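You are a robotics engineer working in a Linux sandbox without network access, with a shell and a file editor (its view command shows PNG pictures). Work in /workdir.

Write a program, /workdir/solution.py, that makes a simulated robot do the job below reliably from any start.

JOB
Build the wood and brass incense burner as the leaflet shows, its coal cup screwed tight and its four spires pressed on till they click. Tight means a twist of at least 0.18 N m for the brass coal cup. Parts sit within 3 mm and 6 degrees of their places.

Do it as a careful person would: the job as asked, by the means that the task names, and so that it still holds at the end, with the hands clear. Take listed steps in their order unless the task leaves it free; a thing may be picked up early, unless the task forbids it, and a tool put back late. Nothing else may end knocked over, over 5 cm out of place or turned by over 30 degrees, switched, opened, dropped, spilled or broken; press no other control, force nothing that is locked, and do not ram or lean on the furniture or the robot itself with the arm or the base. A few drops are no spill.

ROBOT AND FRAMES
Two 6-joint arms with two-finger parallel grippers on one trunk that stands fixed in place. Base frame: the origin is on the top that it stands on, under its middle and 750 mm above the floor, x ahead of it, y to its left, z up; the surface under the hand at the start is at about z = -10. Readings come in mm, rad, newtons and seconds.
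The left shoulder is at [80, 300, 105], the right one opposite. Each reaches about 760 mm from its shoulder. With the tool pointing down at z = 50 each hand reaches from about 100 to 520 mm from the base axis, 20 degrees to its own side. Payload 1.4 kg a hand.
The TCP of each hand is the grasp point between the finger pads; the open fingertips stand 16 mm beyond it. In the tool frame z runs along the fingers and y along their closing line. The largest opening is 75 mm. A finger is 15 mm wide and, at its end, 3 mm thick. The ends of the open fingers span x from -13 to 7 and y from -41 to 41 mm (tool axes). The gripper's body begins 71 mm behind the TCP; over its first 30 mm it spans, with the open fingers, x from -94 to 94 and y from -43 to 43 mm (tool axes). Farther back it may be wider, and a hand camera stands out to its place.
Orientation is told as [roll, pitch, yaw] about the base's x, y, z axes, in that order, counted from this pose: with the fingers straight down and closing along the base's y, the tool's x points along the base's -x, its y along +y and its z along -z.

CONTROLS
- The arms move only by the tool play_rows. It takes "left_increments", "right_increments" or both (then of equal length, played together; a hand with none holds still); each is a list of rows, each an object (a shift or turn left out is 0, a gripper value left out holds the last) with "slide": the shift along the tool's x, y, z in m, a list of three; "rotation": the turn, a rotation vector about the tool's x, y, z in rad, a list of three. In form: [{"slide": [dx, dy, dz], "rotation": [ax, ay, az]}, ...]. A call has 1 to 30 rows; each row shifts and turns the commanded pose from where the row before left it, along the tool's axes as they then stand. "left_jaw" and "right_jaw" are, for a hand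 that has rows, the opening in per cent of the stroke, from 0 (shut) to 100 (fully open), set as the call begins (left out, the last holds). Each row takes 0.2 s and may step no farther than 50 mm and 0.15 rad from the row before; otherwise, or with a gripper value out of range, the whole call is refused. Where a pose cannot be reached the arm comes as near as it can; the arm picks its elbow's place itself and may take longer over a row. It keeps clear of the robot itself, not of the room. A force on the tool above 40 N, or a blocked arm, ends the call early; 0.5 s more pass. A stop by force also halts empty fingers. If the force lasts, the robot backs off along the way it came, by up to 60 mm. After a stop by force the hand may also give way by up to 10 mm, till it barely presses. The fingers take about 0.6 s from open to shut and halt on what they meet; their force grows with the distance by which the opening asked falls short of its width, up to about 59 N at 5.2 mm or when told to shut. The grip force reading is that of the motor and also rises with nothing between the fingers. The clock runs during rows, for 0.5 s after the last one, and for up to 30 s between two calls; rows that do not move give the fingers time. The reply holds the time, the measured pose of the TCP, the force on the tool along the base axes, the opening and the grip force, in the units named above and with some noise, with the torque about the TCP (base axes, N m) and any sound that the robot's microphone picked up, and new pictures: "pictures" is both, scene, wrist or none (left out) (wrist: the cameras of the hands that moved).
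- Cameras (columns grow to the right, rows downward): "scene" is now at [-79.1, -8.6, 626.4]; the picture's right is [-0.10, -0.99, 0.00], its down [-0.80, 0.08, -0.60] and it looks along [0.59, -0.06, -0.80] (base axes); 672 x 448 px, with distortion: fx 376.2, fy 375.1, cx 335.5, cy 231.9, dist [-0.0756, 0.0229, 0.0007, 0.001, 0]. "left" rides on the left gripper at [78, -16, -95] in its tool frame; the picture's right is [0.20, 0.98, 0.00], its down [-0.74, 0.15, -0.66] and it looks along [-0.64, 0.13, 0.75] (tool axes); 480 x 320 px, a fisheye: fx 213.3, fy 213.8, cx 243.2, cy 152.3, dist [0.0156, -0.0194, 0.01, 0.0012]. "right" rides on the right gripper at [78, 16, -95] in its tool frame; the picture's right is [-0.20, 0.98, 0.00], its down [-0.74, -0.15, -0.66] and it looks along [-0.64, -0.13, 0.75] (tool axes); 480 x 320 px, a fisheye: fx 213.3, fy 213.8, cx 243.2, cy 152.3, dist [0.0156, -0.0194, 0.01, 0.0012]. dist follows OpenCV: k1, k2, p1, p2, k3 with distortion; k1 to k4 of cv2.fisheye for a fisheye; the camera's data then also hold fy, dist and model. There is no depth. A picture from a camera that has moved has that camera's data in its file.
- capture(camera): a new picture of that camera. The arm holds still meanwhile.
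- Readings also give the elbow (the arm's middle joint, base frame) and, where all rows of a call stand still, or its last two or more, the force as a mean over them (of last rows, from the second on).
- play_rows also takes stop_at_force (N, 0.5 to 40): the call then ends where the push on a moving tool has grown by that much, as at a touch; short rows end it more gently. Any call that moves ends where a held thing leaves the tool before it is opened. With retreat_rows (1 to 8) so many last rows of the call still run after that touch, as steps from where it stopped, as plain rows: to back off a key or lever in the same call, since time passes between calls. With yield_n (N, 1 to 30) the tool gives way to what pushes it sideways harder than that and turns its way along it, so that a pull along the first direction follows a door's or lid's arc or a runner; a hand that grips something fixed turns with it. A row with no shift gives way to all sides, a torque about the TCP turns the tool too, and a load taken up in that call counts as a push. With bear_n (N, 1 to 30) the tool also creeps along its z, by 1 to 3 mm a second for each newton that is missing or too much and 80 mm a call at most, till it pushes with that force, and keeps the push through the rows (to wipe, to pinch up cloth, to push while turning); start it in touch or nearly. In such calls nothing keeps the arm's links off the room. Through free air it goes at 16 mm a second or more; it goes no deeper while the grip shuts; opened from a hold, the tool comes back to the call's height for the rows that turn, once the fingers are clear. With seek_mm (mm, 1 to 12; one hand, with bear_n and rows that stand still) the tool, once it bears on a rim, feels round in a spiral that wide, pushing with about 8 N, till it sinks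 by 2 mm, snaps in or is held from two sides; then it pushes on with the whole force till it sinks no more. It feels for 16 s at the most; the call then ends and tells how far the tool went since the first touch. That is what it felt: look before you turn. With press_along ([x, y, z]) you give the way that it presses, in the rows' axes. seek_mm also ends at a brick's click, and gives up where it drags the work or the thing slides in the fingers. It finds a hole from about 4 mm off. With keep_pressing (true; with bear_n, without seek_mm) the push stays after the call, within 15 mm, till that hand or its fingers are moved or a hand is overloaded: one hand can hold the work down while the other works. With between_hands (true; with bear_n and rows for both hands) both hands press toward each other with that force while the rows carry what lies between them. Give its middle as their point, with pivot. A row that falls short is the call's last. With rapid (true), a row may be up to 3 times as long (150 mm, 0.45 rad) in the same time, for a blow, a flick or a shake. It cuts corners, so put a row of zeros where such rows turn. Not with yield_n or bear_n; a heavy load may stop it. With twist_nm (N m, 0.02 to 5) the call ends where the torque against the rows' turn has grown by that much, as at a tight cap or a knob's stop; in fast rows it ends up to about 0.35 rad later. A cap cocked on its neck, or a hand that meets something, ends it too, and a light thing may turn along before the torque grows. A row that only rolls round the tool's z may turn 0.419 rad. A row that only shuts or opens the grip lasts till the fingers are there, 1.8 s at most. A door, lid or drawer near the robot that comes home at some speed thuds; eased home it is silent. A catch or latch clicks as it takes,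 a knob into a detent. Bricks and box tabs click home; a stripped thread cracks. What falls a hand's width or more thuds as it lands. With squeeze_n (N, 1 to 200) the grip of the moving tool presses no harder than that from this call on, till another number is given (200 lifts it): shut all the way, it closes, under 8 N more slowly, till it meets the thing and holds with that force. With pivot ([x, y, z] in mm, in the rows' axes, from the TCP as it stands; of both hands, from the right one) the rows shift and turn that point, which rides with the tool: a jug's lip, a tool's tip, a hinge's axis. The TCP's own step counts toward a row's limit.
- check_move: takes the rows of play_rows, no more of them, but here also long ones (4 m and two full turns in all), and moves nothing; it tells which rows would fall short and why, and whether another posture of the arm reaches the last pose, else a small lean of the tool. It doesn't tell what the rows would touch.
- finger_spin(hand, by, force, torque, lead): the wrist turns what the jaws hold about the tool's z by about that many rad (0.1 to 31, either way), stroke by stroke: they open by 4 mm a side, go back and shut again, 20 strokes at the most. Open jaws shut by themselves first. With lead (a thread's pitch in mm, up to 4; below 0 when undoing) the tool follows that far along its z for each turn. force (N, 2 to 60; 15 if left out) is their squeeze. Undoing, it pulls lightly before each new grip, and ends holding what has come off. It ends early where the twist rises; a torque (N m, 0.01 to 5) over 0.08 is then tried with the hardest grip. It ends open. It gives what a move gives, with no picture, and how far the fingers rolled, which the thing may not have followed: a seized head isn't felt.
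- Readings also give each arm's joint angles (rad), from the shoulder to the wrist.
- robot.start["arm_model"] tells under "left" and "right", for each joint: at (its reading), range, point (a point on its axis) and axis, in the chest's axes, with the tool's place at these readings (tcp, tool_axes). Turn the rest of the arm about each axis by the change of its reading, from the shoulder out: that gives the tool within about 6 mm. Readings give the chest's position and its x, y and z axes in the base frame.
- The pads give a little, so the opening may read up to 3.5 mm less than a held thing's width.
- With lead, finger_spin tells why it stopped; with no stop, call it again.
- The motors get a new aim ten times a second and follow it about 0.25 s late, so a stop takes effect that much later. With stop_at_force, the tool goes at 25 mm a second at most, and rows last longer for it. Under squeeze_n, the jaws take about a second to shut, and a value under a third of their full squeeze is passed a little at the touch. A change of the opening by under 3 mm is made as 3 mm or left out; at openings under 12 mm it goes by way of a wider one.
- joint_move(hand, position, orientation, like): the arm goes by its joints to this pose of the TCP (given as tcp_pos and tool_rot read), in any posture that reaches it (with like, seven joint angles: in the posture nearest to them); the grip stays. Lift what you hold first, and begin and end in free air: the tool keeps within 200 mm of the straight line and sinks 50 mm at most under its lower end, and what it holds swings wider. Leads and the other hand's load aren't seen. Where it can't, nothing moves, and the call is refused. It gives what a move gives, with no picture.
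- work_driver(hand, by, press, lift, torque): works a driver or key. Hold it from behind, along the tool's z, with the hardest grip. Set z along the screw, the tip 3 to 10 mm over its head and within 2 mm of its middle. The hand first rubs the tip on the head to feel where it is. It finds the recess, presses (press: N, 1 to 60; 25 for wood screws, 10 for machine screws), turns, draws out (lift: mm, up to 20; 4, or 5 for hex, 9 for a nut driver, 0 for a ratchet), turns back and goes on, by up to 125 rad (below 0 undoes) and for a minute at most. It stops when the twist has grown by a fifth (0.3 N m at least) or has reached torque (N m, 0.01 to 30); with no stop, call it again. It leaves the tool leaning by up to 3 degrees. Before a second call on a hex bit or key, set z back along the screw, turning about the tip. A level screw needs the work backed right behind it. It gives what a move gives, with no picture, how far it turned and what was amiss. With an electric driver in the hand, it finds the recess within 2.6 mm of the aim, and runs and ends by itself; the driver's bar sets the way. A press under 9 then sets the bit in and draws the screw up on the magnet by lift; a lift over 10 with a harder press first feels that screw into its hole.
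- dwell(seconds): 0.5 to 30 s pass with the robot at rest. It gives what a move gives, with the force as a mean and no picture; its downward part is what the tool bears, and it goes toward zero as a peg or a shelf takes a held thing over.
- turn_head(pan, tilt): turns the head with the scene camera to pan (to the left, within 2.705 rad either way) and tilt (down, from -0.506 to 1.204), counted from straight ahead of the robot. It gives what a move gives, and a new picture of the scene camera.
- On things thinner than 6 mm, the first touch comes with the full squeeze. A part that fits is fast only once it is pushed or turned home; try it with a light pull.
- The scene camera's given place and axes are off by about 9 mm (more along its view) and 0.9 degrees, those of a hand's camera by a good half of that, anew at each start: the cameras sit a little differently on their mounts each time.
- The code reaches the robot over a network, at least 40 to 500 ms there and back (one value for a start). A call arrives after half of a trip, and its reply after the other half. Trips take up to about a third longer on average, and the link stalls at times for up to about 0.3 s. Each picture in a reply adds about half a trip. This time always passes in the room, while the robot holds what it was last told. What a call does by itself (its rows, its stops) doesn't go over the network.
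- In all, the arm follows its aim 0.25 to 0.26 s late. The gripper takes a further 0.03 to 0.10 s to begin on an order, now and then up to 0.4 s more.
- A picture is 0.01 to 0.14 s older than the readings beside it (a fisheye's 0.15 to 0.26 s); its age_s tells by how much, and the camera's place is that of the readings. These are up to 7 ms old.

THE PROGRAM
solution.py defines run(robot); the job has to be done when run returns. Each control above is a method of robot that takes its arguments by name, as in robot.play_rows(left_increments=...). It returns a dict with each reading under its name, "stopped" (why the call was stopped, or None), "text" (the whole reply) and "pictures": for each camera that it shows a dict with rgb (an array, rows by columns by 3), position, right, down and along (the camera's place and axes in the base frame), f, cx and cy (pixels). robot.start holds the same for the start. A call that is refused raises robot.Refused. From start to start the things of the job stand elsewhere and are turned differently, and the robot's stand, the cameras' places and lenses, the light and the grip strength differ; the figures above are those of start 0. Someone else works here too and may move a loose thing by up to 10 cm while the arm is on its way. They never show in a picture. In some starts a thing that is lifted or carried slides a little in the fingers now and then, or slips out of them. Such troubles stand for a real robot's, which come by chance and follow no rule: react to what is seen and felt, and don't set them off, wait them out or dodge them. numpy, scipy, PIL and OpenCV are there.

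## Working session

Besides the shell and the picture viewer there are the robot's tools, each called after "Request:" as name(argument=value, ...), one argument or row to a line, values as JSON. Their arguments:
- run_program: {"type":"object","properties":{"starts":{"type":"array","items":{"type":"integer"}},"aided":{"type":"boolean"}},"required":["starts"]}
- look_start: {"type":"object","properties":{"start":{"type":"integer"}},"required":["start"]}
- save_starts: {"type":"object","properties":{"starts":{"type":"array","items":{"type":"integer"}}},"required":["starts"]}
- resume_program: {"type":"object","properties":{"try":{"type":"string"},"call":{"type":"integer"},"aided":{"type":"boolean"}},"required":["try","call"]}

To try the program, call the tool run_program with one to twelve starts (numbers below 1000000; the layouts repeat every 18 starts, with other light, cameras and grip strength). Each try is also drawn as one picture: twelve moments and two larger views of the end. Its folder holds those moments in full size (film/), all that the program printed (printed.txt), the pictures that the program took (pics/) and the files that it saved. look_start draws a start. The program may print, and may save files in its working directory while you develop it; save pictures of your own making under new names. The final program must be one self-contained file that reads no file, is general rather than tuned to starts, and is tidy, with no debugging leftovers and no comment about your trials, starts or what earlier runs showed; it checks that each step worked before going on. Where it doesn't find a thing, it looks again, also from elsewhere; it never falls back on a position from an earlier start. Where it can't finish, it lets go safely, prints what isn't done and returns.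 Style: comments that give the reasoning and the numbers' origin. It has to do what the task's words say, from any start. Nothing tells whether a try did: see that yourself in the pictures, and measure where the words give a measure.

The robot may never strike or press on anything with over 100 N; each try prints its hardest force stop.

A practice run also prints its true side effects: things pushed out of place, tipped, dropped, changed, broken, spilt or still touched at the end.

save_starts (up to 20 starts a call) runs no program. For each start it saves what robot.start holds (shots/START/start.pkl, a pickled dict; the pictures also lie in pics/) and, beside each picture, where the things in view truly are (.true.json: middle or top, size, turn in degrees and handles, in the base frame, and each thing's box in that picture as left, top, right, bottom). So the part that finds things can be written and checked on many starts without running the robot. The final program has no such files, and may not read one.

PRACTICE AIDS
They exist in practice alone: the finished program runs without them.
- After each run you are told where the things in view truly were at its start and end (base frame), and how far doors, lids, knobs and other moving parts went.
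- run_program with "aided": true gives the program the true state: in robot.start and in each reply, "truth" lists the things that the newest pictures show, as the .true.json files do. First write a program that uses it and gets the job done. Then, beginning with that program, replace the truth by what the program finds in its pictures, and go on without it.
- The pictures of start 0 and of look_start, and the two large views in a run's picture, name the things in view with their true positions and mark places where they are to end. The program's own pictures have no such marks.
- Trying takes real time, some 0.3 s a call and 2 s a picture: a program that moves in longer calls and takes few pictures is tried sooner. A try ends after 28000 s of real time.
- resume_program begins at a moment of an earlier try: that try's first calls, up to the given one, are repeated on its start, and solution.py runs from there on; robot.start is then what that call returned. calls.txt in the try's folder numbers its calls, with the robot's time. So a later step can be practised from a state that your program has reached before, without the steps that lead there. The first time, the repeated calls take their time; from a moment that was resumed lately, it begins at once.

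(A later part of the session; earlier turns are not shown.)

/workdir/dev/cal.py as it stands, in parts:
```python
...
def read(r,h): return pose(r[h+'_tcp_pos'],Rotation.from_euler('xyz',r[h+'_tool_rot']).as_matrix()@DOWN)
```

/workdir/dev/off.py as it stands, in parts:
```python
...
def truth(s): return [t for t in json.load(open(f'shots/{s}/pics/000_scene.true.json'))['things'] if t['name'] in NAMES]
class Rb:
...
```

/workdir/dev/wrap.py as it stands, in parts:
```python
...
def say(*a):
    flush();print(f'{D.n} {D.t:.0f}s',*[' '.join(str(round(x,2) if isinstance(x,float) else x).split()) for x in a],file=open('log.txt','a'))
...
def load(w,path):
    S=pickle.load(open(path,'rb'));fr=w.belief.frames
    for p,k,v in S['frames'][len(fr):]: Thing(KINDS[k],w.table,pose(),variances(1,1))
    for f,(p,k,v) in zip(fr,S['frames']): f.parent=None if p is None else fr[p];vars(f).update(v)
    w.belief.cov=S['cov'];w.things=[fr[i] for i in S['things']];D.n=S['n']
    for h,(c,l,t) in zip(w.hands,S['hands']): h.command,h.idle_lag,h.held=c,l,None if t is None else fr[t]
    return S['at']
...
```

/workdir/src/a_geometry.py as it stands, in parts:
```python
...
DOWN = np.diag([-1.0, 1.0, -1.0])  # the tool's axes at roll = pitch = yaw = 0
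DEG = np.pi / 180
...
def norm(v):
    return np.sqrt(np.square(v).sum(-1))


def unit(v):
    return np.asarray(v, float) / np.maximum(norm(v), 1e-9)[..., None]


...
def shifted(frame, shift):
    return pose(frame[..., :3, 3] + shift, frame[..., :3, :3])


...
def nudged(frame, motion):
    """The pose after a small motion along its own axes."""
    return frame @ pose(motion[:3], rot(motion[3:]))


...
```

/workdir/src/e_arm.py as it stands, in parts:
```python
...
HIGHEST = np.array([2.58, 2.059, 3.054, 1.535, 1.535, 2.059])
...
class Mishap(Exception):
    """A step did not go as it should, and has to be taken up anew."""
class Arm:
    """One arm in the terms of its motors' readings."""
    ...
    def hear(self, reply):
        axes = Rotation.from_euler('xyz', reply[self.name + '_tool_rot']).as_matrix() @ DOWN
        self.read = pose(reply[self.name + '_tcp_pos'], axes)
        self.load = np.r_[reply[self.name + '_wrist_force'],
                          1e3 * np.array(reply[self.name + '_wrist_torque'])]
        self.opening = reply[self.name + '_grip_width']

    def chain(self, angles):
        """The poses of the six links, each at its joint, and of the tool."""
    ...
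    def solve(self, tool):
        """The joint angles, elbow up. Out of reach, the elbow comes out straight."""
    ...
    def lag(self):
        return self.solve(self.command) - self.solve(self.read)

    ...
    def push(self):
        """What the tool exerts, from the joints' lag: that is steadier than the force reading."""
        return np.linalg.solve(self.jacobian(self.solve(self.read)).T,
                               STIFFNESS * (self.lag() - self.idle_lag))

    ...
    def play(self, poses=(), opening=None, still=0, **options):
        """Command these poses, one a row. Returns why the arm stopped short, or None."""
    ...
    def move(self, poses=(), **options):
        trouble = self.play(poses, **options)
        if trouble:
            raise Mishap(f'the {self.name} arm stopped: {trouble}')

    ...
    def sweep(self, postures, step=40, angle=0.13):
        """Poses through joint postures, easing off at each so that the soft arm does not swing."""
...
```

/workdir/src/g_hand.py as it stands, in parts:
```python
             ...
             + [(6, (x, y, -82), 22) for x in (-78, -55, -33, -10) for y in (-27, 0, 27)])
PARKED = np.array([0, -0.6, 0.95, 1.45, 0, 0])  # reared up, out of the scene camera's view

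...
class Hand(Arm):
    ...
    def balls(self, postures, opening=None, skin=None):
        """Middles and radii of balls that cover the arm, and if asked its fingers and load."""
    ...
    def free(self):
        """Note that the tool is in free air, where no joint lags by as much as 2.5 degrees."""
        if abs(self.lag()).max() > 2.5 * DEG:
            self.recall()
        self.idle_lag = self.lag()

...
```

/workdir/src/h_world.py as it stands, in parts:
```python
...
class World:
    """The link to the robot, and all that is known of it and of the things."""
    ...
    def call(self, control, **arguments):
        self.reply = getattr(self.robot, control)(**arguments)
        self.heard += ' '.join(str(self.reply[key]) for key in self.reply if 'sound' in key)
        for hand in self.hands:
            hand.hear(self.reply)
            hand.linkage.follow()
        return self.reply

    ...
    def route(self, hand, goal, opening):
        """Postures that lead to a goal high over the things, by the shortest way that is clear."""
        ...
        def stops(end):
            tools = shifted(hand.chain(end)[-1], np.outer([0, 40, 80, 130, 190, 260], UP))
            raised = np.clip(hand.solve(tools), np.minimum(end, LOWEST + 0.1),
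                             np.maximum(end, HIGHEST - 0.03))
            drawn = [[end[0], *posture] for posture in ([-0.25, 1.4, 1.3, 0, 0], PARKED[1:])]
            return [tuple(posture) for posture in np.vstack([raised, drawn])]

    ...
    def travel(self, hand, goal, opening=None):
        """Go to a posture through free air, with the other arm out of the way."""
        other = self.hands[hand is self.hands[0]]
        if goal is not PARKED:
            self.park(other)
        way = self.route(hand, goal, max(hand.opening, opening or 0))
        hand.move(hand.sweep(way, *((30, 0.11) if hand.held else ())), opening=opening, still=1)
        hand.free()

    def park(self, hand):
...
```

```bash
cd /workdir && cat src/k_job.py dev/mk.sh dev/wrap.py dev/m1.py dev/off.py
```

```text
# --------------------------------------------------------------------------------------
# The job.
# --------------------------------------------------------------------------------------

class Job(World):

    def all(self, kind):
        return [thing for thing in self.things if thing.kind is kind]

    def around(self, place, reach):
        """The things near a place, the large ones, which fix the camera's pose best, first."""
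        near = [thing for thing in self.things if thing.kind not in (LEAFLET, TIN)
                and norm(thing.middle - place) < reach + thing.kind.body.extent]
        return sorted(near, key=lambda thing: -thing.kind.body.extent)

    def take(self, thing, goal):
        """Pick a thing up, in a grip that suits its goal. Returns the way that was chosen."""
        way = plan(self, thing, goal())
        if not way.hand:
            raise Mishap(f'no hand can bring the {thing.kind.name} to its place')
        hand = way.hand
        if norm(way.end[:3, 3] - thing.pose[:3, 3]) > 1:
            thing.reverse()
        hold = inverse(thing.pose) @ way.tool
        self.travel(hand, hand.posture(backed(way.tool, 50)), 75)
        for distance in (20, 0):
            if thing not in self.look(hand, self.around(thing.middle, 110)):
                raise Mishap(f'the {thing.kind.name} is not where it was')
            hand.nudge(backed(thing.pose @ hold, distance), opening=wide(thing.kind), still=1)
        hand.reach(thing.pose @ hold, within=1)
        if thing not in self.look(hand, self.around(thing.middle, 50)):
            raise Mishap(f'the {thing.kind.name} is not between the fingers')
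        hand.reach(thing.pose @ hold, within=1)
        self.grasp(hand, thing)
        hand.nudge(shifted(hand.tool.pose, 30 * UP), step=5, still=1)
        hand.free()
        self.check_hold(hand)
        return way

    def grasp(self, hand, thing, squeeze=50):
        kind = thing.kind
        hand.move(opening=0, still=7, squeeze_n=squeeze)
        if abs(hand.opening - kind.width + 1) > 4:
            raise Mishap(f'the fingers closed to {hand.opening} mm on the {kind.name}')
        thing.attach(hand.tool)
        hand.held = thing
        pads = inverse(thing.local) @ pose(8 * UP)
        thing.loosen(restated(variances([0.4, 2, 0.4], [2, 0.8, 2]), pads))
        thing.slack = restated(variances([4, 0.4, 4], [1.5, 10, 1.5]), pads)
        if kind is not HEAD:  # the pads bring a round thing's axis midway between them
            self.belief.tie(hand.tool, thing, lambda held: np.array(
                [apply(held, UP * kind.hold)[1] / 0.3, held[1, 2] / (0.7 * DEG)]))

    def check_hold(self, hand, others=()):
        thing = hand.held
        thing.loosen(thing.slack / 400)
        seen = self.look(hand, [*others, thing])
        if thing not in seen:
            raise Mishap(f'the {thing.kind.name} does not sit in the fingers as it did')
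        return seen

    def bring(self, hand, goal, travel):
        """Carry the held thing to just over where it meets its place. Returns its spin there."""
        thing = hand.held
        spins = thing.kind.spins
        costs = puttings(self, hand, thing, inverse(thing.local), spun(goal(), spins), travel)
        if np.isinf(costs.min()):
            raise Mishap(f'the {thing.kind.name} cannot reach its place as it is held')
        spin = spins[costs.argmin()]

        def tool(height):
            return spun(goal(), spin) @ pose((travel + height) * UP) @ inverse(thing.local)

        self.travel(hand, hand.posture(tool(15)))
        for height in (8, 3):
            others = [other for other in self.around(goal()[:3, 3], 90) if other is not thing]
            self.check_hold(hand, others)
            if height == 8:
                self.look(None, others + [thing])
            hand.reach(tool(height), thing.local[:3, 3], 1.5 if height == 8 else 0.5)
        return spin

    def lower(self, hand, seat, travel, force=5):
        """Let the held thing down till it bears. Returns how far it then is over its seat."""
        thing = hand.held
        for _ in range(40):
            off = inverse(seat) @ thing.pose
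            height = off[2, 3]
            if -hand.push()[2] > force or height < -6:
                break
            guided = height < travel - 3  # once it is in, its hole knows better where it belongs
            step = np.clip(height - (TENON + 4 if thing.kind is HEAD else 4), 3, 15) if guided else 2.5
            place = [*off[:2, 3] * (0.6 if guided else 0), height - step]
            hand.nudge(seat @ pose(place) @ inverse(thing.local), step=step / 3 + 0.3)
        return height

    def release(self, hand, parent):
        """Ease off, open the fingers and draw back. The thing then rides on a parent."""
        thing = hand.held
        hand.exert(hand.tool.pose, thing.middle, 1)
        thing.attach(parent)
        thing.loosen(variances(1, 1.5))
        thing.slack = variances(4, 6)
        hand.held = None
        hand.move(opening=wide(thing.kind), still=3)
        hand.nudge(backed(hand.tool.pose, 45), still=1)
        hand.free()

    def confirm(self, hand, thing, base, seat):
        """See that a thing sits in its seat."""
        seen = self.look(hand, self.around(thing.middle, 90))
        off = inverse(seat) @ base.sees(thing)
        if thing not in seen or norm(off[:3, 3]) > 2 or lean(off) > 4 * DEG:
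            raise Mishap(f'the {thing.kind.name} does not sit right')
        thing.fitted = True

    def fetch(self, thing, goal):
        for _ in range(3):
            way = self.take(thing, goal)
            if way.spot is None:
                return way.hand
            spin = self.bring(way.hand, lambda: way.spot, 5)
            self.lower(way.hand, spun(way.spot, spin), 0, 3)
            self.release(way.hand, self.table)
            self.look(way.hand, self.around(thing.middle, 90))
        raise Mishap(f'the {thing.kind.name} cannot be brought to its place')

    def mount(self, thing, base, seat):
        hand = self.fetch(thing, lambda: base.pose @ seat)
        seat = spun(seat, self.bring(hand, lambda: base.pose @ seat, thing.kind.travel))
        self.lower(hand, base.pose @ seat, thing.kind.travel)
        self.finish(hand, thing, base, seat)

    def finish(self, hand, thing, base, seat):
        self.release(hand, base)
        self.confirm(hand, thing, base, seat)

    def build(self):
        (foot,), (spindle,), (head,), (cup,) = map(self.all, (FOOT, SPINDLE, HEAD, CUP))
        if not spindle.fitted:
            self.mount(spindle, foot, pose(FOOT_TOP * UP))
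        seats = sorted([pose([*c * 30, FOOT_TOP - TENON]) for c in CORNERS], key=lambda s: -norm((foot.pose @ s)[:2, 3]))
        for pillar, seat in zip(self.all(PILLAR), seats):
            if not pillar.fitted:
                self.mount(pillar, foot, seat)
        if not head.fitted:
            self.mount(head, foot, pose((FOOT_TOP + SHAFT) * UP))
        self.mount(cup, head, pose(HEAD_FLOOR * UP))


#!/bin/bash
cd /workdir; cat src/*.py dev/wrap.py dev/$1.py > solution.py; python3 -m py_compile solution.py
# ---------------- development wrapper
import pickle,traceback,os,sys,time
np.set_printoptions(precision=1,suppress=True,linewidth=250)
NAMES={'incense burner foot':(FOOT,75.3),'turned pillar':(PILLAR,43),'red middle spindle':(SPINDLE,32),'incense burner head':(HEAD,28.2),'pierced brass dome':(DOME,25),'brass coal cup':(CUP,27),'brass corner spire':(SPIRE,16.5),'pillar holder':(HOLDER,10),'leaflet':(LEAFLET,132.5),'tin of brass polish':(TIN,14)}
def truepose(t): return pose(t['centre'],turn(Z,t['yaw']*DEG)@turn(Y,t['tilt']*DEG))@pose([0,0,-NAMES[t['name']][1]])
class D: n=0;t=0;pic=None;np_=0;job=None;im=None;line='';depth=0;rec=[]
def flush():
    if D.im is not None:
        os.makedirs('ov',exist_ok=True);im=np.ascontiguousarray(D.im[::-1,::-1]) if D.fish else D.im
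        cv2.imwrite(f'ov_{D.np_:03d}.jpg',im,[1,88]);D.im=None
    if D.line: print(D.line,file=open('log.txt','a'));D.line=''
def say(*a):
    flush();print(f'{D.n} {D.t:.0f}s',*[' '.join(str(round(x,2) if isinstance(x,float) else x).split()) for x in a],file=open('log.txt','a'))
class Spy:
    def __init__(s,robot): s.r=robot;s.start=robot.start;s.Refused=robot.Refused;D.rec.append(('start',{},robot.start))
    def __getattr__(s,name):
        def f(**kw):
            r=getattr(s.r,name)(**kw);D.n+=1;D.t=r.get('time_s',D.t);D.rec.append((name,kw,r))
            odd={k:r[k] for k in r if r[k] is not None and('reach' in k or 'sound' in k or k=='stopped' or k not in s.start and 'mean' not in k and 'allow' not in k and k not in('taken','truth','stops so far'))}
            if odd: say('  !!',odd)
            for cam,p in r.get('pictures',{}).items():
                flush();D.np_+=1;D.fish=cam!='scene';D.line=f'{D.n} {D.t:.0f}s   pic{D.np_} {cam[0]}:'
                D.im=cv2.resize((255*(p['rgb'][...,::-1]/255.)**.7).astype(np.uint8),None,fx=2,fy=2,interpolation=cv2.INTER_CUBIC)
            return r
        return f
def hook(cls,name,before=None,after=None):
    if not hasattr(cls,name): return
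    old=getattr(cls,name)
    def new(*a,**k):
        c=before(*a,**k) if before else None
        r=old(*a,**k)
        if after: after(c,r,*a,**k)
        return r
    setattr(cls,name,new)
def nm(t): return t.kind.name.split()[-1][:5]+(str(D.job.all(t.kind).index(t)) if t.kind in(PILLAR,SPIRE) and t in D.job.things else '')
def a_see(c,r,w,view,cam,th,*a,**k):
    F=cam.sees(th);o=Outline(view,[(th.kind.shape,F)]+w.scene(cam,[th]));q=o.quality(F) if o.plain.sum() else 0
    m=th.kind.body.middle;d=apply(F,m)-apply(c[0],m);al=d@unit(apply(F,m))
    D.line+=f" {nm(th)}{'+' if r else '?' if r is None else '-'}{q*100:.0f}"+(f"({np.sqrt(max(0,d@d-al*al)):.1f},{al:.1f}{',L' if D.loos else ''})" if r else '')
    if D.im is not None:
        for p in o.project(F)[0]:
            x,y=np.round(p*2+.5).astype(int);D.im[y,x]=(0,255,0) if r else (255,0,255)
def b_see(w,view,cam,th,*a,**k): D.loos=False;return cam.sees(th),
hook(World,'see',b_see,a_see)
hook(Frame,'loosen',lambda *a:setattr(D,'loos',True))
def stat(h,seat=None):
    p=h.push();s=f'push {p[:3]} tq {p[3:]/10} F {-h.load[:3]} w {h.opening}'
    if seat is not None and h.held: m=motion(seat,h.held.pose);s=f'off {m[:3]} {m[3:]/DEG} '+s
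    return s
D.seat=None
hook(Hand,'nudge',None,lambda c,r,h,*a,**k:D.seat is not None and say('    n',stat(h,D.seat)))
hook(Hand,'exert',None,lambda c,r,h,*a,**k:D.seat is not None and say('    x',a[2:],stat(h,D.seat)))
hook(Hand,'reach',lambda *a,**k:D.n,lambda c,r,h,tool,point=(0,0,8),*a,**k:say('   reach',D.n-c,apply(tool,point)-apply(h.tool.pose,point)))
def sd(w,a,b): return np.sqrt(w.belief.spread(a,b).diagonal())/np.r_[1,1,1,DEG,DEG,DEG]
def b_lower(w,h,seat,*a,**k): D.seat=seat;say('  lower',stat(h,seat),'sd',sd(w,w.all(FOOT)[0],h.held))
hook(Job,'lower',b_lower,lambda c,r,w,h,*a,**k:say('  lowered',r,stat(h,D.seat)))
hook(Job,'release',lambda *a,**k:setattr(D,'seat',None))
hook(Job,'grasp',None,lambda c,r,w,h,t,*a,**k:say('  grasp',h.name,nm(t),'tilt',180-lean(t.local)/DEG,stat(h)))
hook(Job,'confirm',None,lambda c,r,w,h,t,b,s,*a,**k:say('  confirmed',nm(t),r,motion(s,b.sees(t))/np.r_[1,1,1,DEG,DEG,DEG]))
hook(Job,'mount',lambda w,t,*a,**k:(say('MOUNT',nm(t)),save(w)))
hook(Job,'finish',lambda w,h,t,b,s:save(w,('finish',w.hands.index(h),w.things.index(t),w.things.index(b),s)))
_plan=plan
def plan(w,t,*a,**k):
    t0=time.time();r=_plan(w,t,*a,**k);say('  plan',nm(t),r.hand and r.hand.name,float(r.cost),None if r.spot is None else r.spot[:3,3],time.time()-t0);return r
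_mi=Mishap.__init__
def _m(s,*a): _mi(s,*a);say('MISHAP',*a)
Mishap.__init__=_m
KINDS=[k for k,_ in NAMES.values()]
def save(w,at=None):
    fr=w.belief.frames;ix=lambda f:None if f is None else fr.index(f)
    S=dict(at=at,cov=w.belief.cov,frames=[(ix(f.parent),KINDS.index(f.kind) if isinstance(f,Thing) else None,{k:v for k,v in vars(f).items() if k not in('belief','parent','kind','arm')}) for f in fr],
      things=[ix(t) for t in w.things],hands=[(h.command,h.idle_lag,ix(h.held)) for h in w.hands],n=D.n)
    pickle.dump(S,open(f'ck_{D.n}.pkl','wb'))
def load(w,path):
    S=pickle.load(open(path,'rb'));fr=w.belief.frames
    for p,k,v in S['frames'][len(fr):]: Thing(KINDS[k],w.table,pose(),variances(1,1))
    for f,(p,k,v) in zip(fr,S['frames']): f.parent=None if p is None else fr[p];vars(f).update(v)
    w.belief.cov=S['cov'];w.things=[fr[i] for i in S['things']];D.n=S['n']
    for h,(c,l,t) in zip(w.hands,S['hands']): h.command,h.idle_lag,h.held=c,l,None if t is None else fr[t]
    return S['at']
def fake_survey(w):
    T=[t for t in w.robot.start['truth'] if t['name'] in NAMES];rng=np.random.default_rng(1)
    tz=pose(UP*T[0]['foot_top_z'][0])
    for t in sorted(T,key=lambda t:t['name']=='turned pillar'):
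        k=NAMES[t['name']][0];P=inverse(tz)@truepose(t);P[2,3]={SPIRE:7.4,PILLAR:9}.get(k,0)
        if k is HOLDER: HP=P
        if k is PILLAR: th=Thing(k,w.all(HOLDER)[0],pose([*np.sign((inverse(HP)@P)[:2,3])*26,9]),variances([.3,.3,.1],.3));th.slack=variances(2,3)
        else:
            th=Thing(k,w.table,shifted(P,[*rng.normal(0,2,2),0]),variances(.15,.15));th.loosen(th.level(6,5));th.slack=th.level(10,8)
        w.things.append(th)
    for h in w.hands: w.park(h)
    w.look(None,w.around([300,0,0],900))
def run(robot):
    try:
        w=D.job=Job(Spy(robot))
        main(w)
    except Exception as e:
        say(traceback.format_exc());print(repr(e))
    say('END');pickle.dump(D.rec,open('rec.pkl','wb'))
    for h in w.hands: say(h.name,h.linkage.errors/DEG,motion(pose(h.base),h.linkage.parent.local)[:3],h.tool.local[:3,3])
def main(w):
    fake_survey(w);w.build()
import sys,glob,pickle,json,time;sys.path.insert(0,'dev')
for f in sorted(glob.glob('src/*.py')): exec(compile(open(f).read(),f,'exec'))
np.set_printoptions(precision=2,suppress=True,linewidth=190)
NAMES={'incense burner foot':(FOOT,75.3),'turned pillar':(PILLAR,43),'red middle spindle':(SPINDLE,32),'incense burner head':(HEAD,28.2),'pierced brass dome':(DOME,25),'brass coal cup':(CUP,27),'brass corner spire':(SPIRE,16.5),'pillar holder':(HOLDER,10),'leaflet':(LEAFLET,132.5),'tin of brass polish':(TIN,14)}
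def truepose(t): return pose(t['centre'],turn(Z,t['yaw']*DEG)@turn(Y,t['tilt']*DEG))@pose([0,0,-NAMES[t['name']][1]])
def truth(s): return [t for t in json.load(open(f'shots/{s}/pics/000_scene.true.json'))['things'] if t['name'] in NAMES]
class Rb:
    def __init__(s,n): s.start=pickle.load(open(f'shots/{n}/start.pkl','rb'))
```

```bash
cd /workdir && ls runs; cat runs/009_start4/log.txt; tail -5 runs/009_start4/calls.txt | cut -c1-400; python3 - <<'E'
import pickle,numpy as np
np.set_printoptions(precision=3,suppress=True,linewidth=200)
R=pickle.load(open('runs/009_start4/rec.pkl','rb'))
for n,k,r in R:
    print(n,{a:(len(b) if isinstance(b,list) else b) for a,b in k.items()}, r.get('left_joint angles'), r.get('right_joint angles'))
print(R[-1][2]['text'][:1500])
print({k:(v if k!='x' else 0) for k,v in R[0][2]['arm_model']['left'].items()} if isinstance(R[0][2]['arm_model']['left'],dict) else R[0][2]['arm_model']['left'])
E
```

```text
002_start0
003_start14
004_start4
005_start22
005_start4
005_start40
006_start8
007_start0
008_start22
009_start4
3 9s   pic1 s: foot+92(9.5,7.0) head+74(0.7,1.0) holde+97(2.6,1.1) pilla0+98(0.6,-0.6) pilla1+100(0.4,0.6) pilla2+100(0.3,0.0) pilla3+100(0.3,0.5) cup+87(2.0,1.6) dome+80(2.7,2.9) spind+100(4.1,1.1) spire0+94(1.3,-0.7) spire1+91(2.6,1.5) spire2+90(1.2,0.6) spire3+84(1.5,1.1)
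3 9s MOUNT spind
3 9s plan spind left 0.3 None 0.06
5 15s !! {'left hand out of reach, approached as far as the arm can': 'row 7 (row 7: joint 4 at its end (1 is at the shoulder); short by 5.0 mm and 0.035 rad)'}
5 15s MISHAP the left arm stopped: row 7 (row 7: joint 4 at its end (1 is at the shoulder); short by 5.0 mm and 0.035 rad)
5 15s Traceback (most recent call last): File "solution.py", line 1555, in run main(w) ~~~~^^^ File "solution.py", line 1561, in main fake_survey(w);w.build() ~~~~~~~^^ File "solution.py", line 1450, in build self.mount(spindle, foot, pose(FOOT_TOP * UP)) ~~~~~~~~~~^^^^^^^^^^^^^^^^^^^^^^^^^^^^^^^^^^^^ File "solution.py", line 1490, in new r=old(*a,**k) File "solution.py", line 1438, in mount hand = self.fetch(thing, lambda: base.pose @ seat) File "solution.py", line 1428, in fetch way = self.take(thing, goal) File "solution.py", line 1334, in take self.travel(hand, hand.posture(backed(way.tool, 50)), 75) ~~~~~~~~~~~^^^^^^^^^^^^^^^^^^^^^^^^^^^^^^^^^^^^^^^^^^^^^^ File "solution.py", line 1194, in travel hand.move(hand.sweep(way, *((30, 0.11) if hand.held else ())), opening=opening, still=1) ~~~~~~~~~^^^^^^^^^^^^^^^^^^^^^^^^^^^^^^^^^^^^^^^^^^^^^^^^^^^^^^^^^^^^^^^^^^^^^^^^^^^^^^^ File "solution.py", line 749, in move raise Mishap(f'the {self.name} arm stopped: {trouble}') <run_path>.Mishap: the left arm stopped: row 7 (row 7: joint 4 at its end (1 is at the shoulder); short by 5.0 mm and 0.035 rad)
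5 15s END
5 15s left [[0. 0. 0. 0. 0. 0.] [0. 0. 0. 0. 0. 0.] [0. 0. 0. 0. 0. 0.]] [0. 0. 0.] [0. 0. 0.]
5 15s right [[0. 0. 0. 0. 0. 0.] [0. 0. 0. 0. 0. 0.] [0. 0. 0. 0. 0. 0.]] [0. 0. 0.] [0. 0. 0.]
1 4.5 s play_rows
2 9.2 s play_rows
3 9.3 s capture
4 12.3 s play_rows
5 15.2 s play_rows
start {} [0.007, 0.449, 0.0, 1.33, 1.388, 1.567, 0.009] [0.007, 0.464, 0.0, 1.281, 1.424, 1.564, 0.007]
play_rows {'left_increments': 19} [0.007, -0.599, 0.0, 0.951, 1.449, 1.593, 0.005] [0.009, 0.464, 0.0, 1.281, 1.424, 1.564, 0.007]
play_rows {'right_increments': 20} [-0.003, -0.599, 0.0, 0.951, 1.449, 1.573, 0.005] [-0.003, -0.599, 0.0, 0.958, 1.447, 1.552, -0.005]
capture {'camera': 'scene'} None None
play_rows {'right_increments': 2} [-0.003, -0.599, 0.0, 0.951, 1.449, 1.573, 0.005] [-0.012, -0.604, 0.0, 0.955, 1.445, 1.536, 0.007]
play_rows {'left_jaw': 100.0, 'left_increments': 30} [0.023, -0.618, 0.0, 0.979, 1.529, 1.588, 0.15] [-0.012, -0.604, 0.0, 0.955, 1.445, 1.534, 0.007]
time_s: 15.2
left_tcp_pos: [171.8, 294.1, 453.8]
left_tool_rot: [-0.409, -1.222, 0.429]
left_wrist_force: [1.4, -2.5, -1.2]
left_wrist_torque: [0.0, -0.07, -0.06]
left_grip_width: 75.0
left_grasp_force: 0.1
left_joint angles: [0.023, -0.618, 0.0, 0.979, 1.529, 1.588, 0.15]
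left_elbow: [-73.1, 302.9, 320.0]
left hand out of reach, approached as far as the arm can: row 7 (row 7: joint 4 at its end (1 is at the shoulder); short by 5.0 mm and 0.035 rad)
right_tcp_pos: [182.1, -295.2, 476.4]
right_tool_rot: [0.065, -1.346, -0.042]
right_wrist_force: [-0.2, 1.2, -0.3]
right_wrist_torque: [-0.02, 0.03, 0.05]
right_grip_width: 75.0
right_grasp_force: 0.0
right_joint angles: [-0.012, -0.604, 0.0, 0.955, 1.445, 1.534, 0.007]
right_elbow: [-69.9, -298.0, 321.9]
left joints allow a turn about the tool's z of: [0.175, -0.175]
chest position: [0.1, -0.1, 105.0]
chest axes: [[1.0, 0.0, 0.0], [0.0, 1.0, 0.0], [0.0, 0.0, 1.0]]
head pan, tilt: [-0.213, 0.993]
{'at': [0.00681, 0.4482, 0.0, 1.33012, 1.38823, 1.56661, 0.0082], 'range': [[-2.58309, 3.01942], [-1.53589, 2.05949], [0.0, 0.0], [0.03491, 3.05433], [-1.53589, 1.53589], [0.03491, 3.10669], [-2.05949, 2.05949]], 'point': [[60.0, 300.0, -40.9], [80.0, 299.8, 0.0], [80.0, 299.8, 0.0], [194.4, 299.1, 238.0], [446.5, 297.3, 246.2], [484.1, 297.1, 171.2], [443.8, 297.2, 136.9]], 'axis': [[0.0, 0.0, -1.0], [0.0069, 1.0, 0.0], [0.0, 0.0, 0.0], [0.0069, 1.0, 0.0], [0.0069, 1.0, 0.0], [0.9997, -0.0069, -0.025], [0.025, 0.0041, 0.9997]], 'slides': [False, False, False, False, False, False, False], 'tcp': [396.5, 296.6, 7.1], 'tool_axes': [[-0.9997, -0.0014, 0.025], [-0.0015, 1.0, -0.0041], [-0.025, -0.0041, -0.9997]]}
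```

```bash
cd /workdir && cat > dev/park.py <<'E'
exec(open('dev/off.py').read())
w=World(Rb(4));h=w.hands[0]
P=np.array([t['centre'] for s in range(18) for t in truth(s) if t['name']!='leaflet']);P[:,1]=abs(P[:,1])
eyes=np.array([Rb(s).start['pictures']['scene']['position'] for s in range(18)]);print(eyes.min(0),eyes.max(0))
res=[]
for a in itertools.product((-.4,-.2,0,.2,.4),(-.8,-.7,-.6,-.5,-.4,-.3),np.arange(.6,2,.1),(.2,.6,1,1.3)):
    q=np.r_[a,0,0];ch=h.chain(q);wr=(ch[4][:3,3]-h.base)[:2]@[np.cos(a[0]),np.sin(a[0])]
    if wr<100: continue
    m,r=h.balls(q,75);worst=[]
    for e in eyes[:6]:
        d=unit(P-e);t=d@(m-e).T;g=np.sqrt(norm(m-e)**2-t**2)-r;worst.append(g.min(1))
    worst=np.array(worst);res.append((np.exp(-worst.clip(-10)/15).sum(1).mean(),(worst<0).sum(1).mean(),a,wr,ch[-1][:3,3]))
res.sort(key=lambda r:r[0])
for r in res[:8]+[r for r in res if r[2][0]==0][:8]+[r for r in res if r[2][0]==0 and r[2][3]>=1][:6]: print(np.array(r[:2]),np.array(r[2]),round(r[3]),r[4])
E
OMP_NUM_THREADS=1 python3 dev/park.py
```

```text
[-93.3 -31.9 611.9] [-78.6  34.9 631.5]
[0.85 0.  ] [ 0.2 -0.7  1.8  0.2] 112 [338.7  356.5  493.41]
[1.25 0.  ] [ 0.4 -0.7  1.8  0.2] 112 [321.92 410.74 493.41]
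[1.29 0.  ] [ 0.  -0.7  1.8  0.2] 112 [344.37 300.   493.41]
[1.4 0. ] [ 0.2 -0.6  1.6  0.2] 114 [338.92 356.54 551.82]
[1.44 0.17] [ 0.  -0.6  1.6  0.2] 114 [344.59 300.   551.82]
[1.48 0.  ] [ 0.2 -0.6  1.7  0.2] 133 [359.29 360.67 509.38]
[1.49 0.  ] [ 0.4 -0.7  1.8  0.6] 114 [312.08 406.58 396.93]
[1.51 0.  ] [ 0.2 -0.7  1.9  0.2] 129 [354.82 359.76 449.1 ]
[1.29 0.  ] [ 0.  -0.7  1.8  0.2] 112 [344.37 300.   493.41]
[1.44 0.17] [ 0.  -0.6  1.6  0.2] 114 [344.59 300.   551.82]
[1.61 0.17] [ 0.  -0.6  1.7  0.2] 133 [365.38 300.   509.38]
[2.52 0.17] [ 0.  -0.6  1.8  0.2] 150 [381.82 300.   465.07]
[2.96 0.17] [ 0.  -0.6  1.6  0.6] 119 [343.59 300.   454.75]
[3.31 1.  ] [ 0.  -0.5  1.4  0.2] 114 [342.17 300.   605.76]
[3.33 1.  ] [ 0.  -0.5  1.3  0.6] 100 [331.66 300.   547.9 ]
[3.33 1.  ] [ 0.  -0.5  1.5  0.2] 136 [367.09 300.   565.61]
[4.94 1.  ] [ 0.  -0.5  1.4  1. ] 118 [321.22 300.   416.65]
[5.54 3.  ] [ 0.  -0.4  1.1  1. ] 103 [321.76 300.   499.6 ]
[5.82 3.  ] [ 0.  -0.4  1.2  1. ] 123 [335.16 300.   464.45]
[5.93 1.17] [ 0.  -0.6  1.6  1. ] 112 [304.87 300.   365.74]
[6.3 3. ] [ 0.  -0.4  1.2  1.3] 115 [296.36 300.   402.6 ]
[6.61 1.5 ] [ 0.  -0.5  1.5  1. ] 134 [327.37 300.   379.53]
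```

```bash
cd /workdir && python3 - <<'E'
import re
def sub(f,a,b):
    s=open(f).read();assert s.count(a)==1,(f,a,s.count(a));open(f,'w').write(s.replace(a,b))
sub('src/g_hand.py',"PARKED = np.array([0, -0.6, 0.95, 1.45, 0, 0])","PARKED = np.array([0, -0.7, 1.8, 0.4, 0, 0])")
sub('src/h_world.py',"np.maximum(end, HIGHEST - 0.03))","np.maximum(end, HIGHEST - 0.06))")
sub('src/h_world.py',"""        way = self.route(hand, goal, max(hand.opening, opening or 0))
        hand.move(hand.sweep(way, *((30, 0.11) if hand.held else ())), opening=opening, still=1)
        hand.free()
""","""        for _ in range(3):
            way = self.route(hand, goal, max(hand.opening, opening or 0))
            trouble = hand.play(hand.sweep(way, *((30, 0.11) if hand.held else ())), opening, 1)
            if not trouble:
                return hand.free()
            if self.reply['stopped']:  # a row that merely fell short is worth another try
                break
        raise Mishap(f'the {hand.name} arm stopped: {trouble}')
""")
open('dev/ed.py','w').write('''def sub(f,a,b):
    f=f if '/' in f else __import__('glob').glob(f'/workdir/src/{f}_*.py')[0]
    s=open(f).read();assert s.count(a)==1,(f,a,s.count(a));open(f,'w').write(s.replace(a,b))
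''')
E
dev/mk.sh m1
```

```text
(no output)
```

Request:
run_program(
  starts=[4],
  aided=true,
)

```text
start 4: the program ran to its end; ended at 41 s after 20 calls; force stops 0; side effects: mab spindle is still touched; picture: runs/010_start4/film.png
truly, at the start (base frame, mm): incense burner foot middle [284.0, -118.0, 68.0], turned 11.0 degrees; turned pillar middle [373.0, 164.0, 44.0], turned -90.0 degrees; turned pillar middle [373.0, 112.0, 44.0], turned -90.0 degrees; turned pillar middle [321.0, 164.0, 44.0], turned -90.0 degrees; turned pillar middle [321.0, 112.0, 44.0], turned -90.0 degrees; red middle spindle middle [359.0, 292.0, 24.0], turned -28.0 degrees; incense burner head middle [249.0, -399.0, 20.0], turned -147.0 degrees; pierced brass dome middle [513.0, -202.0, 17.0], turned 109.0 degrees; brass coal cup middle [522.0, -103.0, 19.0], turned 49.0 degrees; brass corner spire middle [335.0, -11.0, 0.0], turned -158.0 degrees; brass corner spire middle [323.0, 239.0, 0.0], turned 90.0 degrees; brass corner spire middle [158.0, 38.0, 0.0], turned 113.0 degrees; brass corner spire middle [310.0, 316.0, 0.0], turned 32.0 degrees; pillar holder middle [347.0, 138.0, 2.0], turned -90.0 degrees; leaflet middle [597.0, 206.0, 125.0], turned -107.0 degrees; tin of brass polish middle [647.0, -496.0, 6.0], turned -84.0 degrees
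truly, at the end (base frame, mm): incense burner foot middle [284.0, -118.0, 68.0], turned 11.0 degrees; turned pillar middle [373.0, 164.0, 44.0], turned -90.0 degrees; turned pillar middle [373.0, 112.0, 44.0], turned -90.0 degrees; turned pillar middle [321.0, 164.0, 44.0], turned -90.0 degrees; turned pillar middle [321.0, 112.0, 44.0], turned -90.0 degrees; red middle spindle middle [284.0, -119.0, 176.0], turned -89.0 degrees; incense burner head middle [249.0, -399.0, 20.0], turned -147.0 degrees; pierced brass dome middle [513.0, -202.0, 17.0], turned 109.0 degrees; brass coal cup middle [522.0, -103.0, 19.0], turned 49.0 degrees; brass corner spire middle [335.0, -11.0, 0.0], turned -158.0 degrees; brass corner spire middle [158.0, 38.0, 0.0], turned 113.0 degrees; pillar holder middle [347.0, 138.0, 2.0], turned -90.0 degrees
Mishap('the left hand met something on its way')
```

```bash
cd /workdir && cut -c1-260 runs/010*/log.txt
```

```text
3 11s   pic1 s: foot+92(9.5,6.6) head+75(0.6,1.6) holde+99(2.6,1.2) pilla0+100(0.7,-0.6) pilla1+100(0.4,0.6) pilla2+100(0.3,0.1) pilla3+98(0.2,0.5) cup+85(2.0,1.5) dome+77(2.6,2.7) spind+100(4.2,1.0) spire0+97(1.4,-0.7) spire1+91(2.7,1.6) spire2+92(1.1,0.6) sp
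3 11s MOUNT spind
3 11s plan spind left 0.3 None 0.07
5 18s   pic2 l: holde+81(0.6,4.3) pilla0+96(0.9,1.8) pilla2+100(0.3,0.2) spind+95(0.2,0.2) spire1+90(1.0,0.2) spire3+100(0.9,-0.5)
7 21s   pic3 l: holde+78(1.3,0.0) pilla0+98(0.4,0.4) pilla2+100(0.1,0.1) spind+100(0.2,0.0) spire1+97(0.4,0.3) spire3+90(0.1,0.1)
8 23s reach 0 [-0.3 0. 0.9]
9 23s   pic4 l: spind+96(0.5,-0.0) spire3+91(0.0,-0.0)
12 26s reach 3 [0.4 0.8 0.2]
13 28s grasp left spind tilt 29.98 push [ 1.4 -1.5 4. ] tq [26.9 75. 7.7] F [0.6 0.1 0.3] w 24.1
15 31s   pic5 l: spind+94(0.3,-0.1)
18 39s   pic6 l: foot+90(0.8,-9.7) spind+70(0.5,-0.5)
19 39s   pic7 s: foot+85(0.1,-0.1) spind+100(0.2,0.0)
20 41s MISHAP the left hand met something on its way
20 41s Traceback (most recent call last): File "solution.py", line 1560, in run main(w) ~~~~^^^ File "solution.py", line 1566, in main fake_survey(w);w.build() ~~~~~~~^^ File "solution.py", line 1455, in build self.mount(spindle, foot, pose(FOOT_TOP * UP)) ~~~
20 41s END
20 41s left [[-0.2 0.4 0.2 -1.2 0.2 -2.1] [ 0. -0.3 -0. 0. -0. 0. ] [ 0. 0. -0. -0. 0. -0. ]] [-3.9 -0.8 1.2] [ 0.4 0.5 -0.5]
20 41s right [[0. 0. 0. 0. 0. 0.] [0. 0. 0. 0. 0. 0.] [0. 0. 0. 0. 0. 0.]] [0. 0. 0.] [0. 0. 0.]
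```

```bash
cd /workdir && cat dev/show.py; cat > dev/lagl.py <<'E'
exec(open('dev/off.py').read())
R=pickle.load(open(glob.glob(f'runs/{sys.argv[1]}*')[0]+'/rec.pkl','rb'))
class L: reply=R[0][2]
A=[Arm(L,'left',1),Arm(L,'right',-1)]
for i,(n,k,r) in enumerate(R):
    if n!='play_rows': continue
    for a in A:
        a.hear(r)
        if a.name+'_increments' in k:
            for row in k[a.name+'_increments']: a.command=nudged(a.command,np.r_[np.array(row['slide'])*1e3,row['rotation']])
            if len(sys.argv)<3 or int(sys.argv[2])<=i<=int(sys.argv[3]): print(i,a.name[0],a.solve(a.read),'lag',a.lag()/DEG,'push',a.push()[:3].round(1),'F',-a.load[:3])
E
python3 dev/lagl.py 010
```

```text
import sys,pickle,cv2,numpy as np
def grid(ims,cols,out='v/a.png'):
    h=max(i.shape[0] for i in ims);w=max(i.shape[1] for i in ims)
    ims=[np.pad(i,((0,h-i.shape[0]),(0,w-i.shape[1]),(0,0))) for i in ims]
    while len(ims)%cols: ims.append(ims[0]*0)
    cv2.imwrite(out,np.vstack([np.hstack(ims[i:i+cols]) for i in range(0,len(ims),cols)]))
def bright(im,g=0.7): return (255*(im/255.)**g).astype(np.uint8)
if __name__=='__main__':
    L=pickle.load(open(sys.argv[1]+'/log.pkl','rb'));tags=sys.argv[2].split(',');ims=[]
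    sc=float(sys.argv[3]);x0,y0,x1,y1=map(int,sys.argv[4].split(','));cols=int(sys.argv[5])
    for i,(t,r,c) in enumerate(L):
        if t in tags or str(i) in tags:
            for n,p in r['pictures'].items():
                if n=='scene':continue
                im=cv2.resize(bright(p['rgb'][::-1,::-1,::-1][y0:y1,x0:x1]),None,fx=sc,fy=sc,interpolation=cv2.INTER_CUBIC)
                cv2.putText(im,f'{i} {t} {n}',(5,15),0,0.5,(0,255,0),1);ims.append(im)
    grid(ims,cols,sys.argv[6] if len(sys.argv)>6 else 'v/a.png')
1 l [ 0.   -0.69  1.79  0.41 -0.01  0.  ] lag [-0.08 -0.47  0.66 -0.54  0.31 -0.16] push [-1.9 -1.4 -6.9] F [-0.  -0.1 -1. ]
2 r [-0.  -0.7  1.8  0.4  0.   0. ] lag [ 0.28 -0.06  0.16 -0.27 -0.28 -0.03] push [-0.2  3.8 -1.5] F [-0.8  0.2 -0.7]
4 l [-0.04 -0.27  2.16  0.73  0.04  0.07] lag [ 0.23  0.14  0.44 -0.69 -0.05 -0.11] push [-0.8  1.5 -2.8] F [ 0.8 -0.5 -0.1]
6 l [-0.03 -0.18  2.24  0.59  0.03  0.09] lag [ 0.13  0.22  0.32 -0.38 -0.15  0.38] push [-0.2  0.5 -2. ] F [ 1.   0.4 -1.1]
8 l [-0.03 -0.13  2.27  0.51  0.03  0.1 ] lag [ 0.18 -0.09  0.41 -0.37 -0.29  0.04] push [-2.3  1.1 -1.8] F [ 0.3 -0.5 -0. ]
10 l [-0.02 -0.14  2.28  0.5   0.02  0.1 ] lag [-0.18 -0.14  0.03 -0.04  0.16 -0.1 ] push [-0.9 -0.9  0.1] F [-0.3 -0.1 -0. ]
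11 l [-0.03 -0.14  2.28  0.51  0.03  0.1 ] lag [-0.25 -0.22 -0.22  0.05  0.22 -0.06] push [-0.2 -1.4  1.4] F [ 0.7 -0.   1.1]
12 l [-0.03 -0.14  2.28  0.51  0.04  0.1 ] lag [ 0.09 -0.19 -0.29  0.04 -0.15 -0.22] push [0.4 0.6 1.6] F [ 1.  -0.8  0.9]
13 l [-0.03 -0.14  2.28  0.51  0.03  0.1 ] lag [-0.03 -0.18 -0.26  0.01  0.07 -0.12] push [ 0.2 -0.1  1.4] F [0.6 0.1 0.3]
14 l [-0.03 -0.17  2.18  0.63  0.03  0.1 ] lag [-0.03 -0.1  -0.58  0.37  0.04 -0.16] push [ 2.  -0.2  3.1] F [ 0.3 -0.9  0.8]
16 l [-1.06  0.54  0.69  1.39 -0.02 -0.01] lag [ 0.27  0.9  -1.55  0.88 -0.25 -0.23] push [ 18.  -29.8  33.6] F [ 0.5 -0.8  0.9]
17 l [-1.06  0.68  0.55  1.42 -0.03 -0.01] lag [ 0.11  0.67 -0.59  0.12 -0.13 -0.34] push [ 12.6 -21.2  20.2] F [ 3.8 -5.3  4.3]
20 l [-1.05  0.62  0.69  1.34 -0.04 -0.01] lag [ 0.26 -0.42 -0.21 -0.25 -0.26 -0.51] push [0.4 1.3 0.6] F [ 0.7 -2.4  3.2]
```

View /workdir/runs/010_start4/ov_006.jpg

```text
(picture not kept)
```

```bash
cd /workdir && cat > dev/m2.py <<'E'
def main(w):
    for h in w.hands:
        def jm(P):
            r=w.call('joint_move',hand=h.name,position=P[:3,3].tolist(),orientation=Rotation.from_matrix(P[:3,:3]@DOWN).as_euler('xyz').tolist(),like=w.reply[h.name+'_joint angles']);h.command=P
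            say('jm',h.lag()/DEG*10,h.load[:3])
        jm(shifted(h.read,[0,0,30]))
        for q in (PARKED,[0,.6,.6,1.3,0,0],[0,0,1.7,.8,.5,.5]):
            q=np.array(q);L=[]
            for s in (1,-1):
                h.move(h.sweep([q+s*.08,q]),still=2);L.append(h.lag()/DEG*10)
            say(h.name,'mean',np.mean(L,0),'half',(L[1]-L[0])/2)
        jm(h.command);jm(h.read)
E
dev/mk.sh m2
```

```text
(no output)
```

Request:
run_program(
  starts=[4,22,40],
  aided=true,
)

```text
start 4: the program ran to its end; ended at 25 s after 10 calls; force stops 0; side effects: none; picture: runs/011_start4/film.png
truly, at the start (base frame, mm): incense burner foot middle [284.0, -118.0, 68.0], turned 11.0 degrees; turned pillar middle [373.0, 164.0, 44.0], turned -90.0 degrees; turned pillar middle [373.0, 112.0, 44.0], turned -90.0 degrees; turned pillar middle [321.0, 164.0, 44.0], turned -90.0 degrees; turned pillar middle [321.0, 112.0, 44.0], turned -90.0 degrees; red middle spindle middle [359.0, 292.0, 24.0], turned -28.0 degrees; incense burner head middle [249.0, -399.0, 20.0], turned -147.0 degrees; pierced brass dome middle [513.0, -202.0, 17.0], turned 109.0 degrees; brass coal cup middle [522.0, -103.0, 19.0], turned 49.0 degrees; brass corner spire middle [335.0, -11.0, 0.0], turned -158.0 degrees; brass corner spire middle [323.0, 239.0, 0.0], turned 90.0 degrees; brass corner spire middle [158.0, 38.0, 0.0], turned 113.0 degrees; brass corner spire middle [310.0, 316.0, 0.0], turned 32.0 degrees; pillar holder middle [347.0, 138.0, 2.0], turned -90.0 degrees; leaflet middle [597.0, 206.0, 125.0], turned -107.0 degrees; tin of brass polish middle [647.0, -496.0, 6.0], turned -84.0 degrees
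truly, at the end (base frame, mm): incense burner foot middle [284.0, -118.0, 68.0], turned 11.0 degrees; turned pillar middle [373.0, 164.0, 44.0], turned -90.0 degrees; turned pillar middle [373.0, 112.0, 44.0], turned -90.0 degrees; turned pillar middle [321.0, 164.0, 44.0], turned -90.0 degrees; turned pillar middle [321.0, 112.0, 44.0], turned -90.0 degrees; red middle spindle middle [359.0, 292.0, 24.0], turned -28.0 degrees; incense burner head middle [249.0, -399.0, 20.0], turned -147.0 degrees; pierced brass dome middle [513.0, -202.0, 17.0], turned 109.0 degrees; brass coal cup middle [522.0, -103.0, 19.0], turned 49.0 degrees; brass corner spire middle [335.0, -11.0, 0.0], turned -158.0 degrees; brass corner spire middle [323.0, 239.0, 0.0], turned 90.0 degrees; brass corner spire middle [158.0, 38.0, 0.0], turned 113.0 degrees; brass corner spire middle [310.0, 316.0, 0.0], turned 32.0 degrees; leaflet middle [597.0, 206.0, 125.0], turned -107.0 degrees; pillar holder middle [347.0, 138.0, 2.0], turned -90.0 degrees; tin of brass polish middle [647.0, -496.0, 6.0], turned -84.0 degrees
Refused('it found no way there; nothing moved')

start 22: the program ran to its end; ended at 26 s after 10 calls; force stops 0; side effects: none; picture: runs/011_start22/film.png
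truly, at the start (base frame, mm): incense burner foot middle [284.0, -118.0, 69.0], turned 11.0 degrees; turned pillar middle [373.0, 164.0, 46.0], turned -90.0 degrees; turned pillar middle [373.0, 112.0, 46.0], turned -90.0 degrees; turned pillar middle [321.0, 164.0, 46.0], turned -90.0 degrees; turned pillar middle [321.0, 112.0, 46.0], turned -90.0 degrees; red middle spindle middle [359.0, 292.0, 26.0], turned -28.0 degrees; incense burner head middle [249.0, -399.0, 22.0], turned -147.0 degrees; pierced brass dome middle [513.0, -202.0, 19.0], turned 109.0 degrees; brass coal cup middle [522.0, -103.0, 21.0], turned 49.0 degrees; brass corner spire middle [335.0, -11.0, 1.0], turned -158.0 degrees; brass corner spire middle [323.0, 239.0, 1.0], turned 90.0 degrees; brass corner spire middle [158.0, 38.0, 1.0], turned 113.0 degrees; brass corner spire middle [310.0, 316.0, 1.0], turned 32.0 degrees; pillar holder middle [347.0, 138.0, 4.0], turned -90.0 degrees; leaflet middle [597.0, 206.0, 126.0], turned -107.0 degrees; tin of brass polish middle [647.0, -496.0, 8.0], turned -84.0 degrees
truly, at the end (base frame, mm): incense burner foot middle [284.0, -118.0, 69.0], turned 11.0 degrees; turned pillar middle [373.0, 164.0, 46.0], turned -90.0 degrees; turned pillar middle [373.0, 112.0, 46.0], turned -90.0 degrees; turned pillar middle [321.0, 164.0, 46.0], turned -90.0 degrees; turned pillar middle [321.0, 112.0, 46.0], turned -90.0 degrees; red middle spindle middle [359.0, 292.0, 26.0], turned -28.0 degrees; incense burner head middle [249.0, -399.0, 22.0], turned -147.0 degrees; pierced brass dome middle [513.0, -202.0, 19.0], turned 109.0 degrees; brass coal cup middle [522.0, -103.0, 21.0], turned 49.0 degrees; brass corner spire middle [335.0, -11.0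, 1.0], turned -158.0 degrees; brass corner spire middle [323.0, 239.0, 1.0], turned 90.0 degrees; brass corner spire middle [158.0, 38.0, 1.0], turned 113.0 degrees; brass corner spire middle [310.0, 316.0, 1.0], turned 32.0 degrees; leaflet middle [597.0, 206.0, 126.0], turned -107.0 degrees; pillar holder middle [347.0, 138.0, 4.0], turned -90.0 degrees; tin of brass polish middle [647.0, -496.0, 8.0], turned -84.0 degrees
Refused('it found no way there; nothing moved')

start 40: the program ran to its end; ended at 52 s after 18 calls; force stops 0; side effects: none; picture: runs/011_start40/film.png
truly, at the start (base frame, mm): incense burner foot middle [284.0, -118.0, 75.0], turned 11.0 degrees; turned pillar middle [373.0, 164.0, 52.0], turned -90.0 degrees; turned pillar middle [373.0, 112.0, 52.0], turned -90.0 degrees; turned pillar middle [321.0, 164.0, 52.0], turned -90.0 degrees; turned pillar middle [321.0, 112.0, 52.0], turned -90.0 degrees; red middle spindle middle [359.0, 292.0, 32.0], turned -28.0 degrees; incense burner head middle [249.0, -399.0, 28.0], turned -147.0 degrees; pierced brass dome middle [513.0, -202.0, 25.0], turned 109.0 degrees; brass coal cup middle [522.0, -103.0, 27.0], turned 49.0 degrees; brass corner spire middle [335.0, -11.0, 8.0], turned -158.0 degrees; brass corner spire middle [323.0, 239.0, 8.0], turned 90.0 degrees; brass corner spire middle [158.0, 38.0, 8.0], turned 113.0 degrees; brass corner spire middle [310.0, 316.0, 8.0], turned 32.0 degrees; pillar holder middle [347.0, 138.0, 10.0], turned -90.0 degrees; leaflet middle [597.0, 206.0, 133.0], turned -107.0 degrees; tin of brass polish middle [647.0, -496.0, 14.0], turned -84.0 degrees
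truly, at the end (base frame, mm): incense burner foot middle [284.0, -118.0, 75.0], turned 11.0 degrees; turned pillar middle [373.0, 164.0, 52.0], turned -90.0 degrees; turned pillar middle [373.0, 112.0, 52.0], turned -90.0 degrees; turned pillar middle [321.0, 164.0, 52.0], turned -90.0 degrees; turned pillar middle [321.0, 112.0, 52.0], turned -90.0 degrees; red middle spindle middle [359.0, 292.0, 32.0], turned -28.0 degrees; incense burner head middle [249.0, -399.0, 28.0], turned -147.0 degrees; pierced brass dome middle [513.0, -202.0, 25.0], turned 109.0 degrees; brass coal cup middle [522.0, -103.0, 27.0], turned 49.0 degrees; brass corner spire middle [335.0, -11.0, 8.0], turned -158.0 degrees; brass corner spire middle [323.0, 239.0, 8.0], turned 90.0 degrees; brass corner spire middle [158.0, 38.0, 8.0], turned 113.0 degrees; brass corner spire middle [310.0, 316.0, 8.0], turned 32.0 degrees; leaflet middle [597.0, 206.0, 133.0], turned -107.0 degrees; pillar holder middle [347.0, 138.0, 10.0], turned -90.0 degrees; tin of brass polish middle [647.0, -496.0, 14.0], turned -84.0 degrees
```

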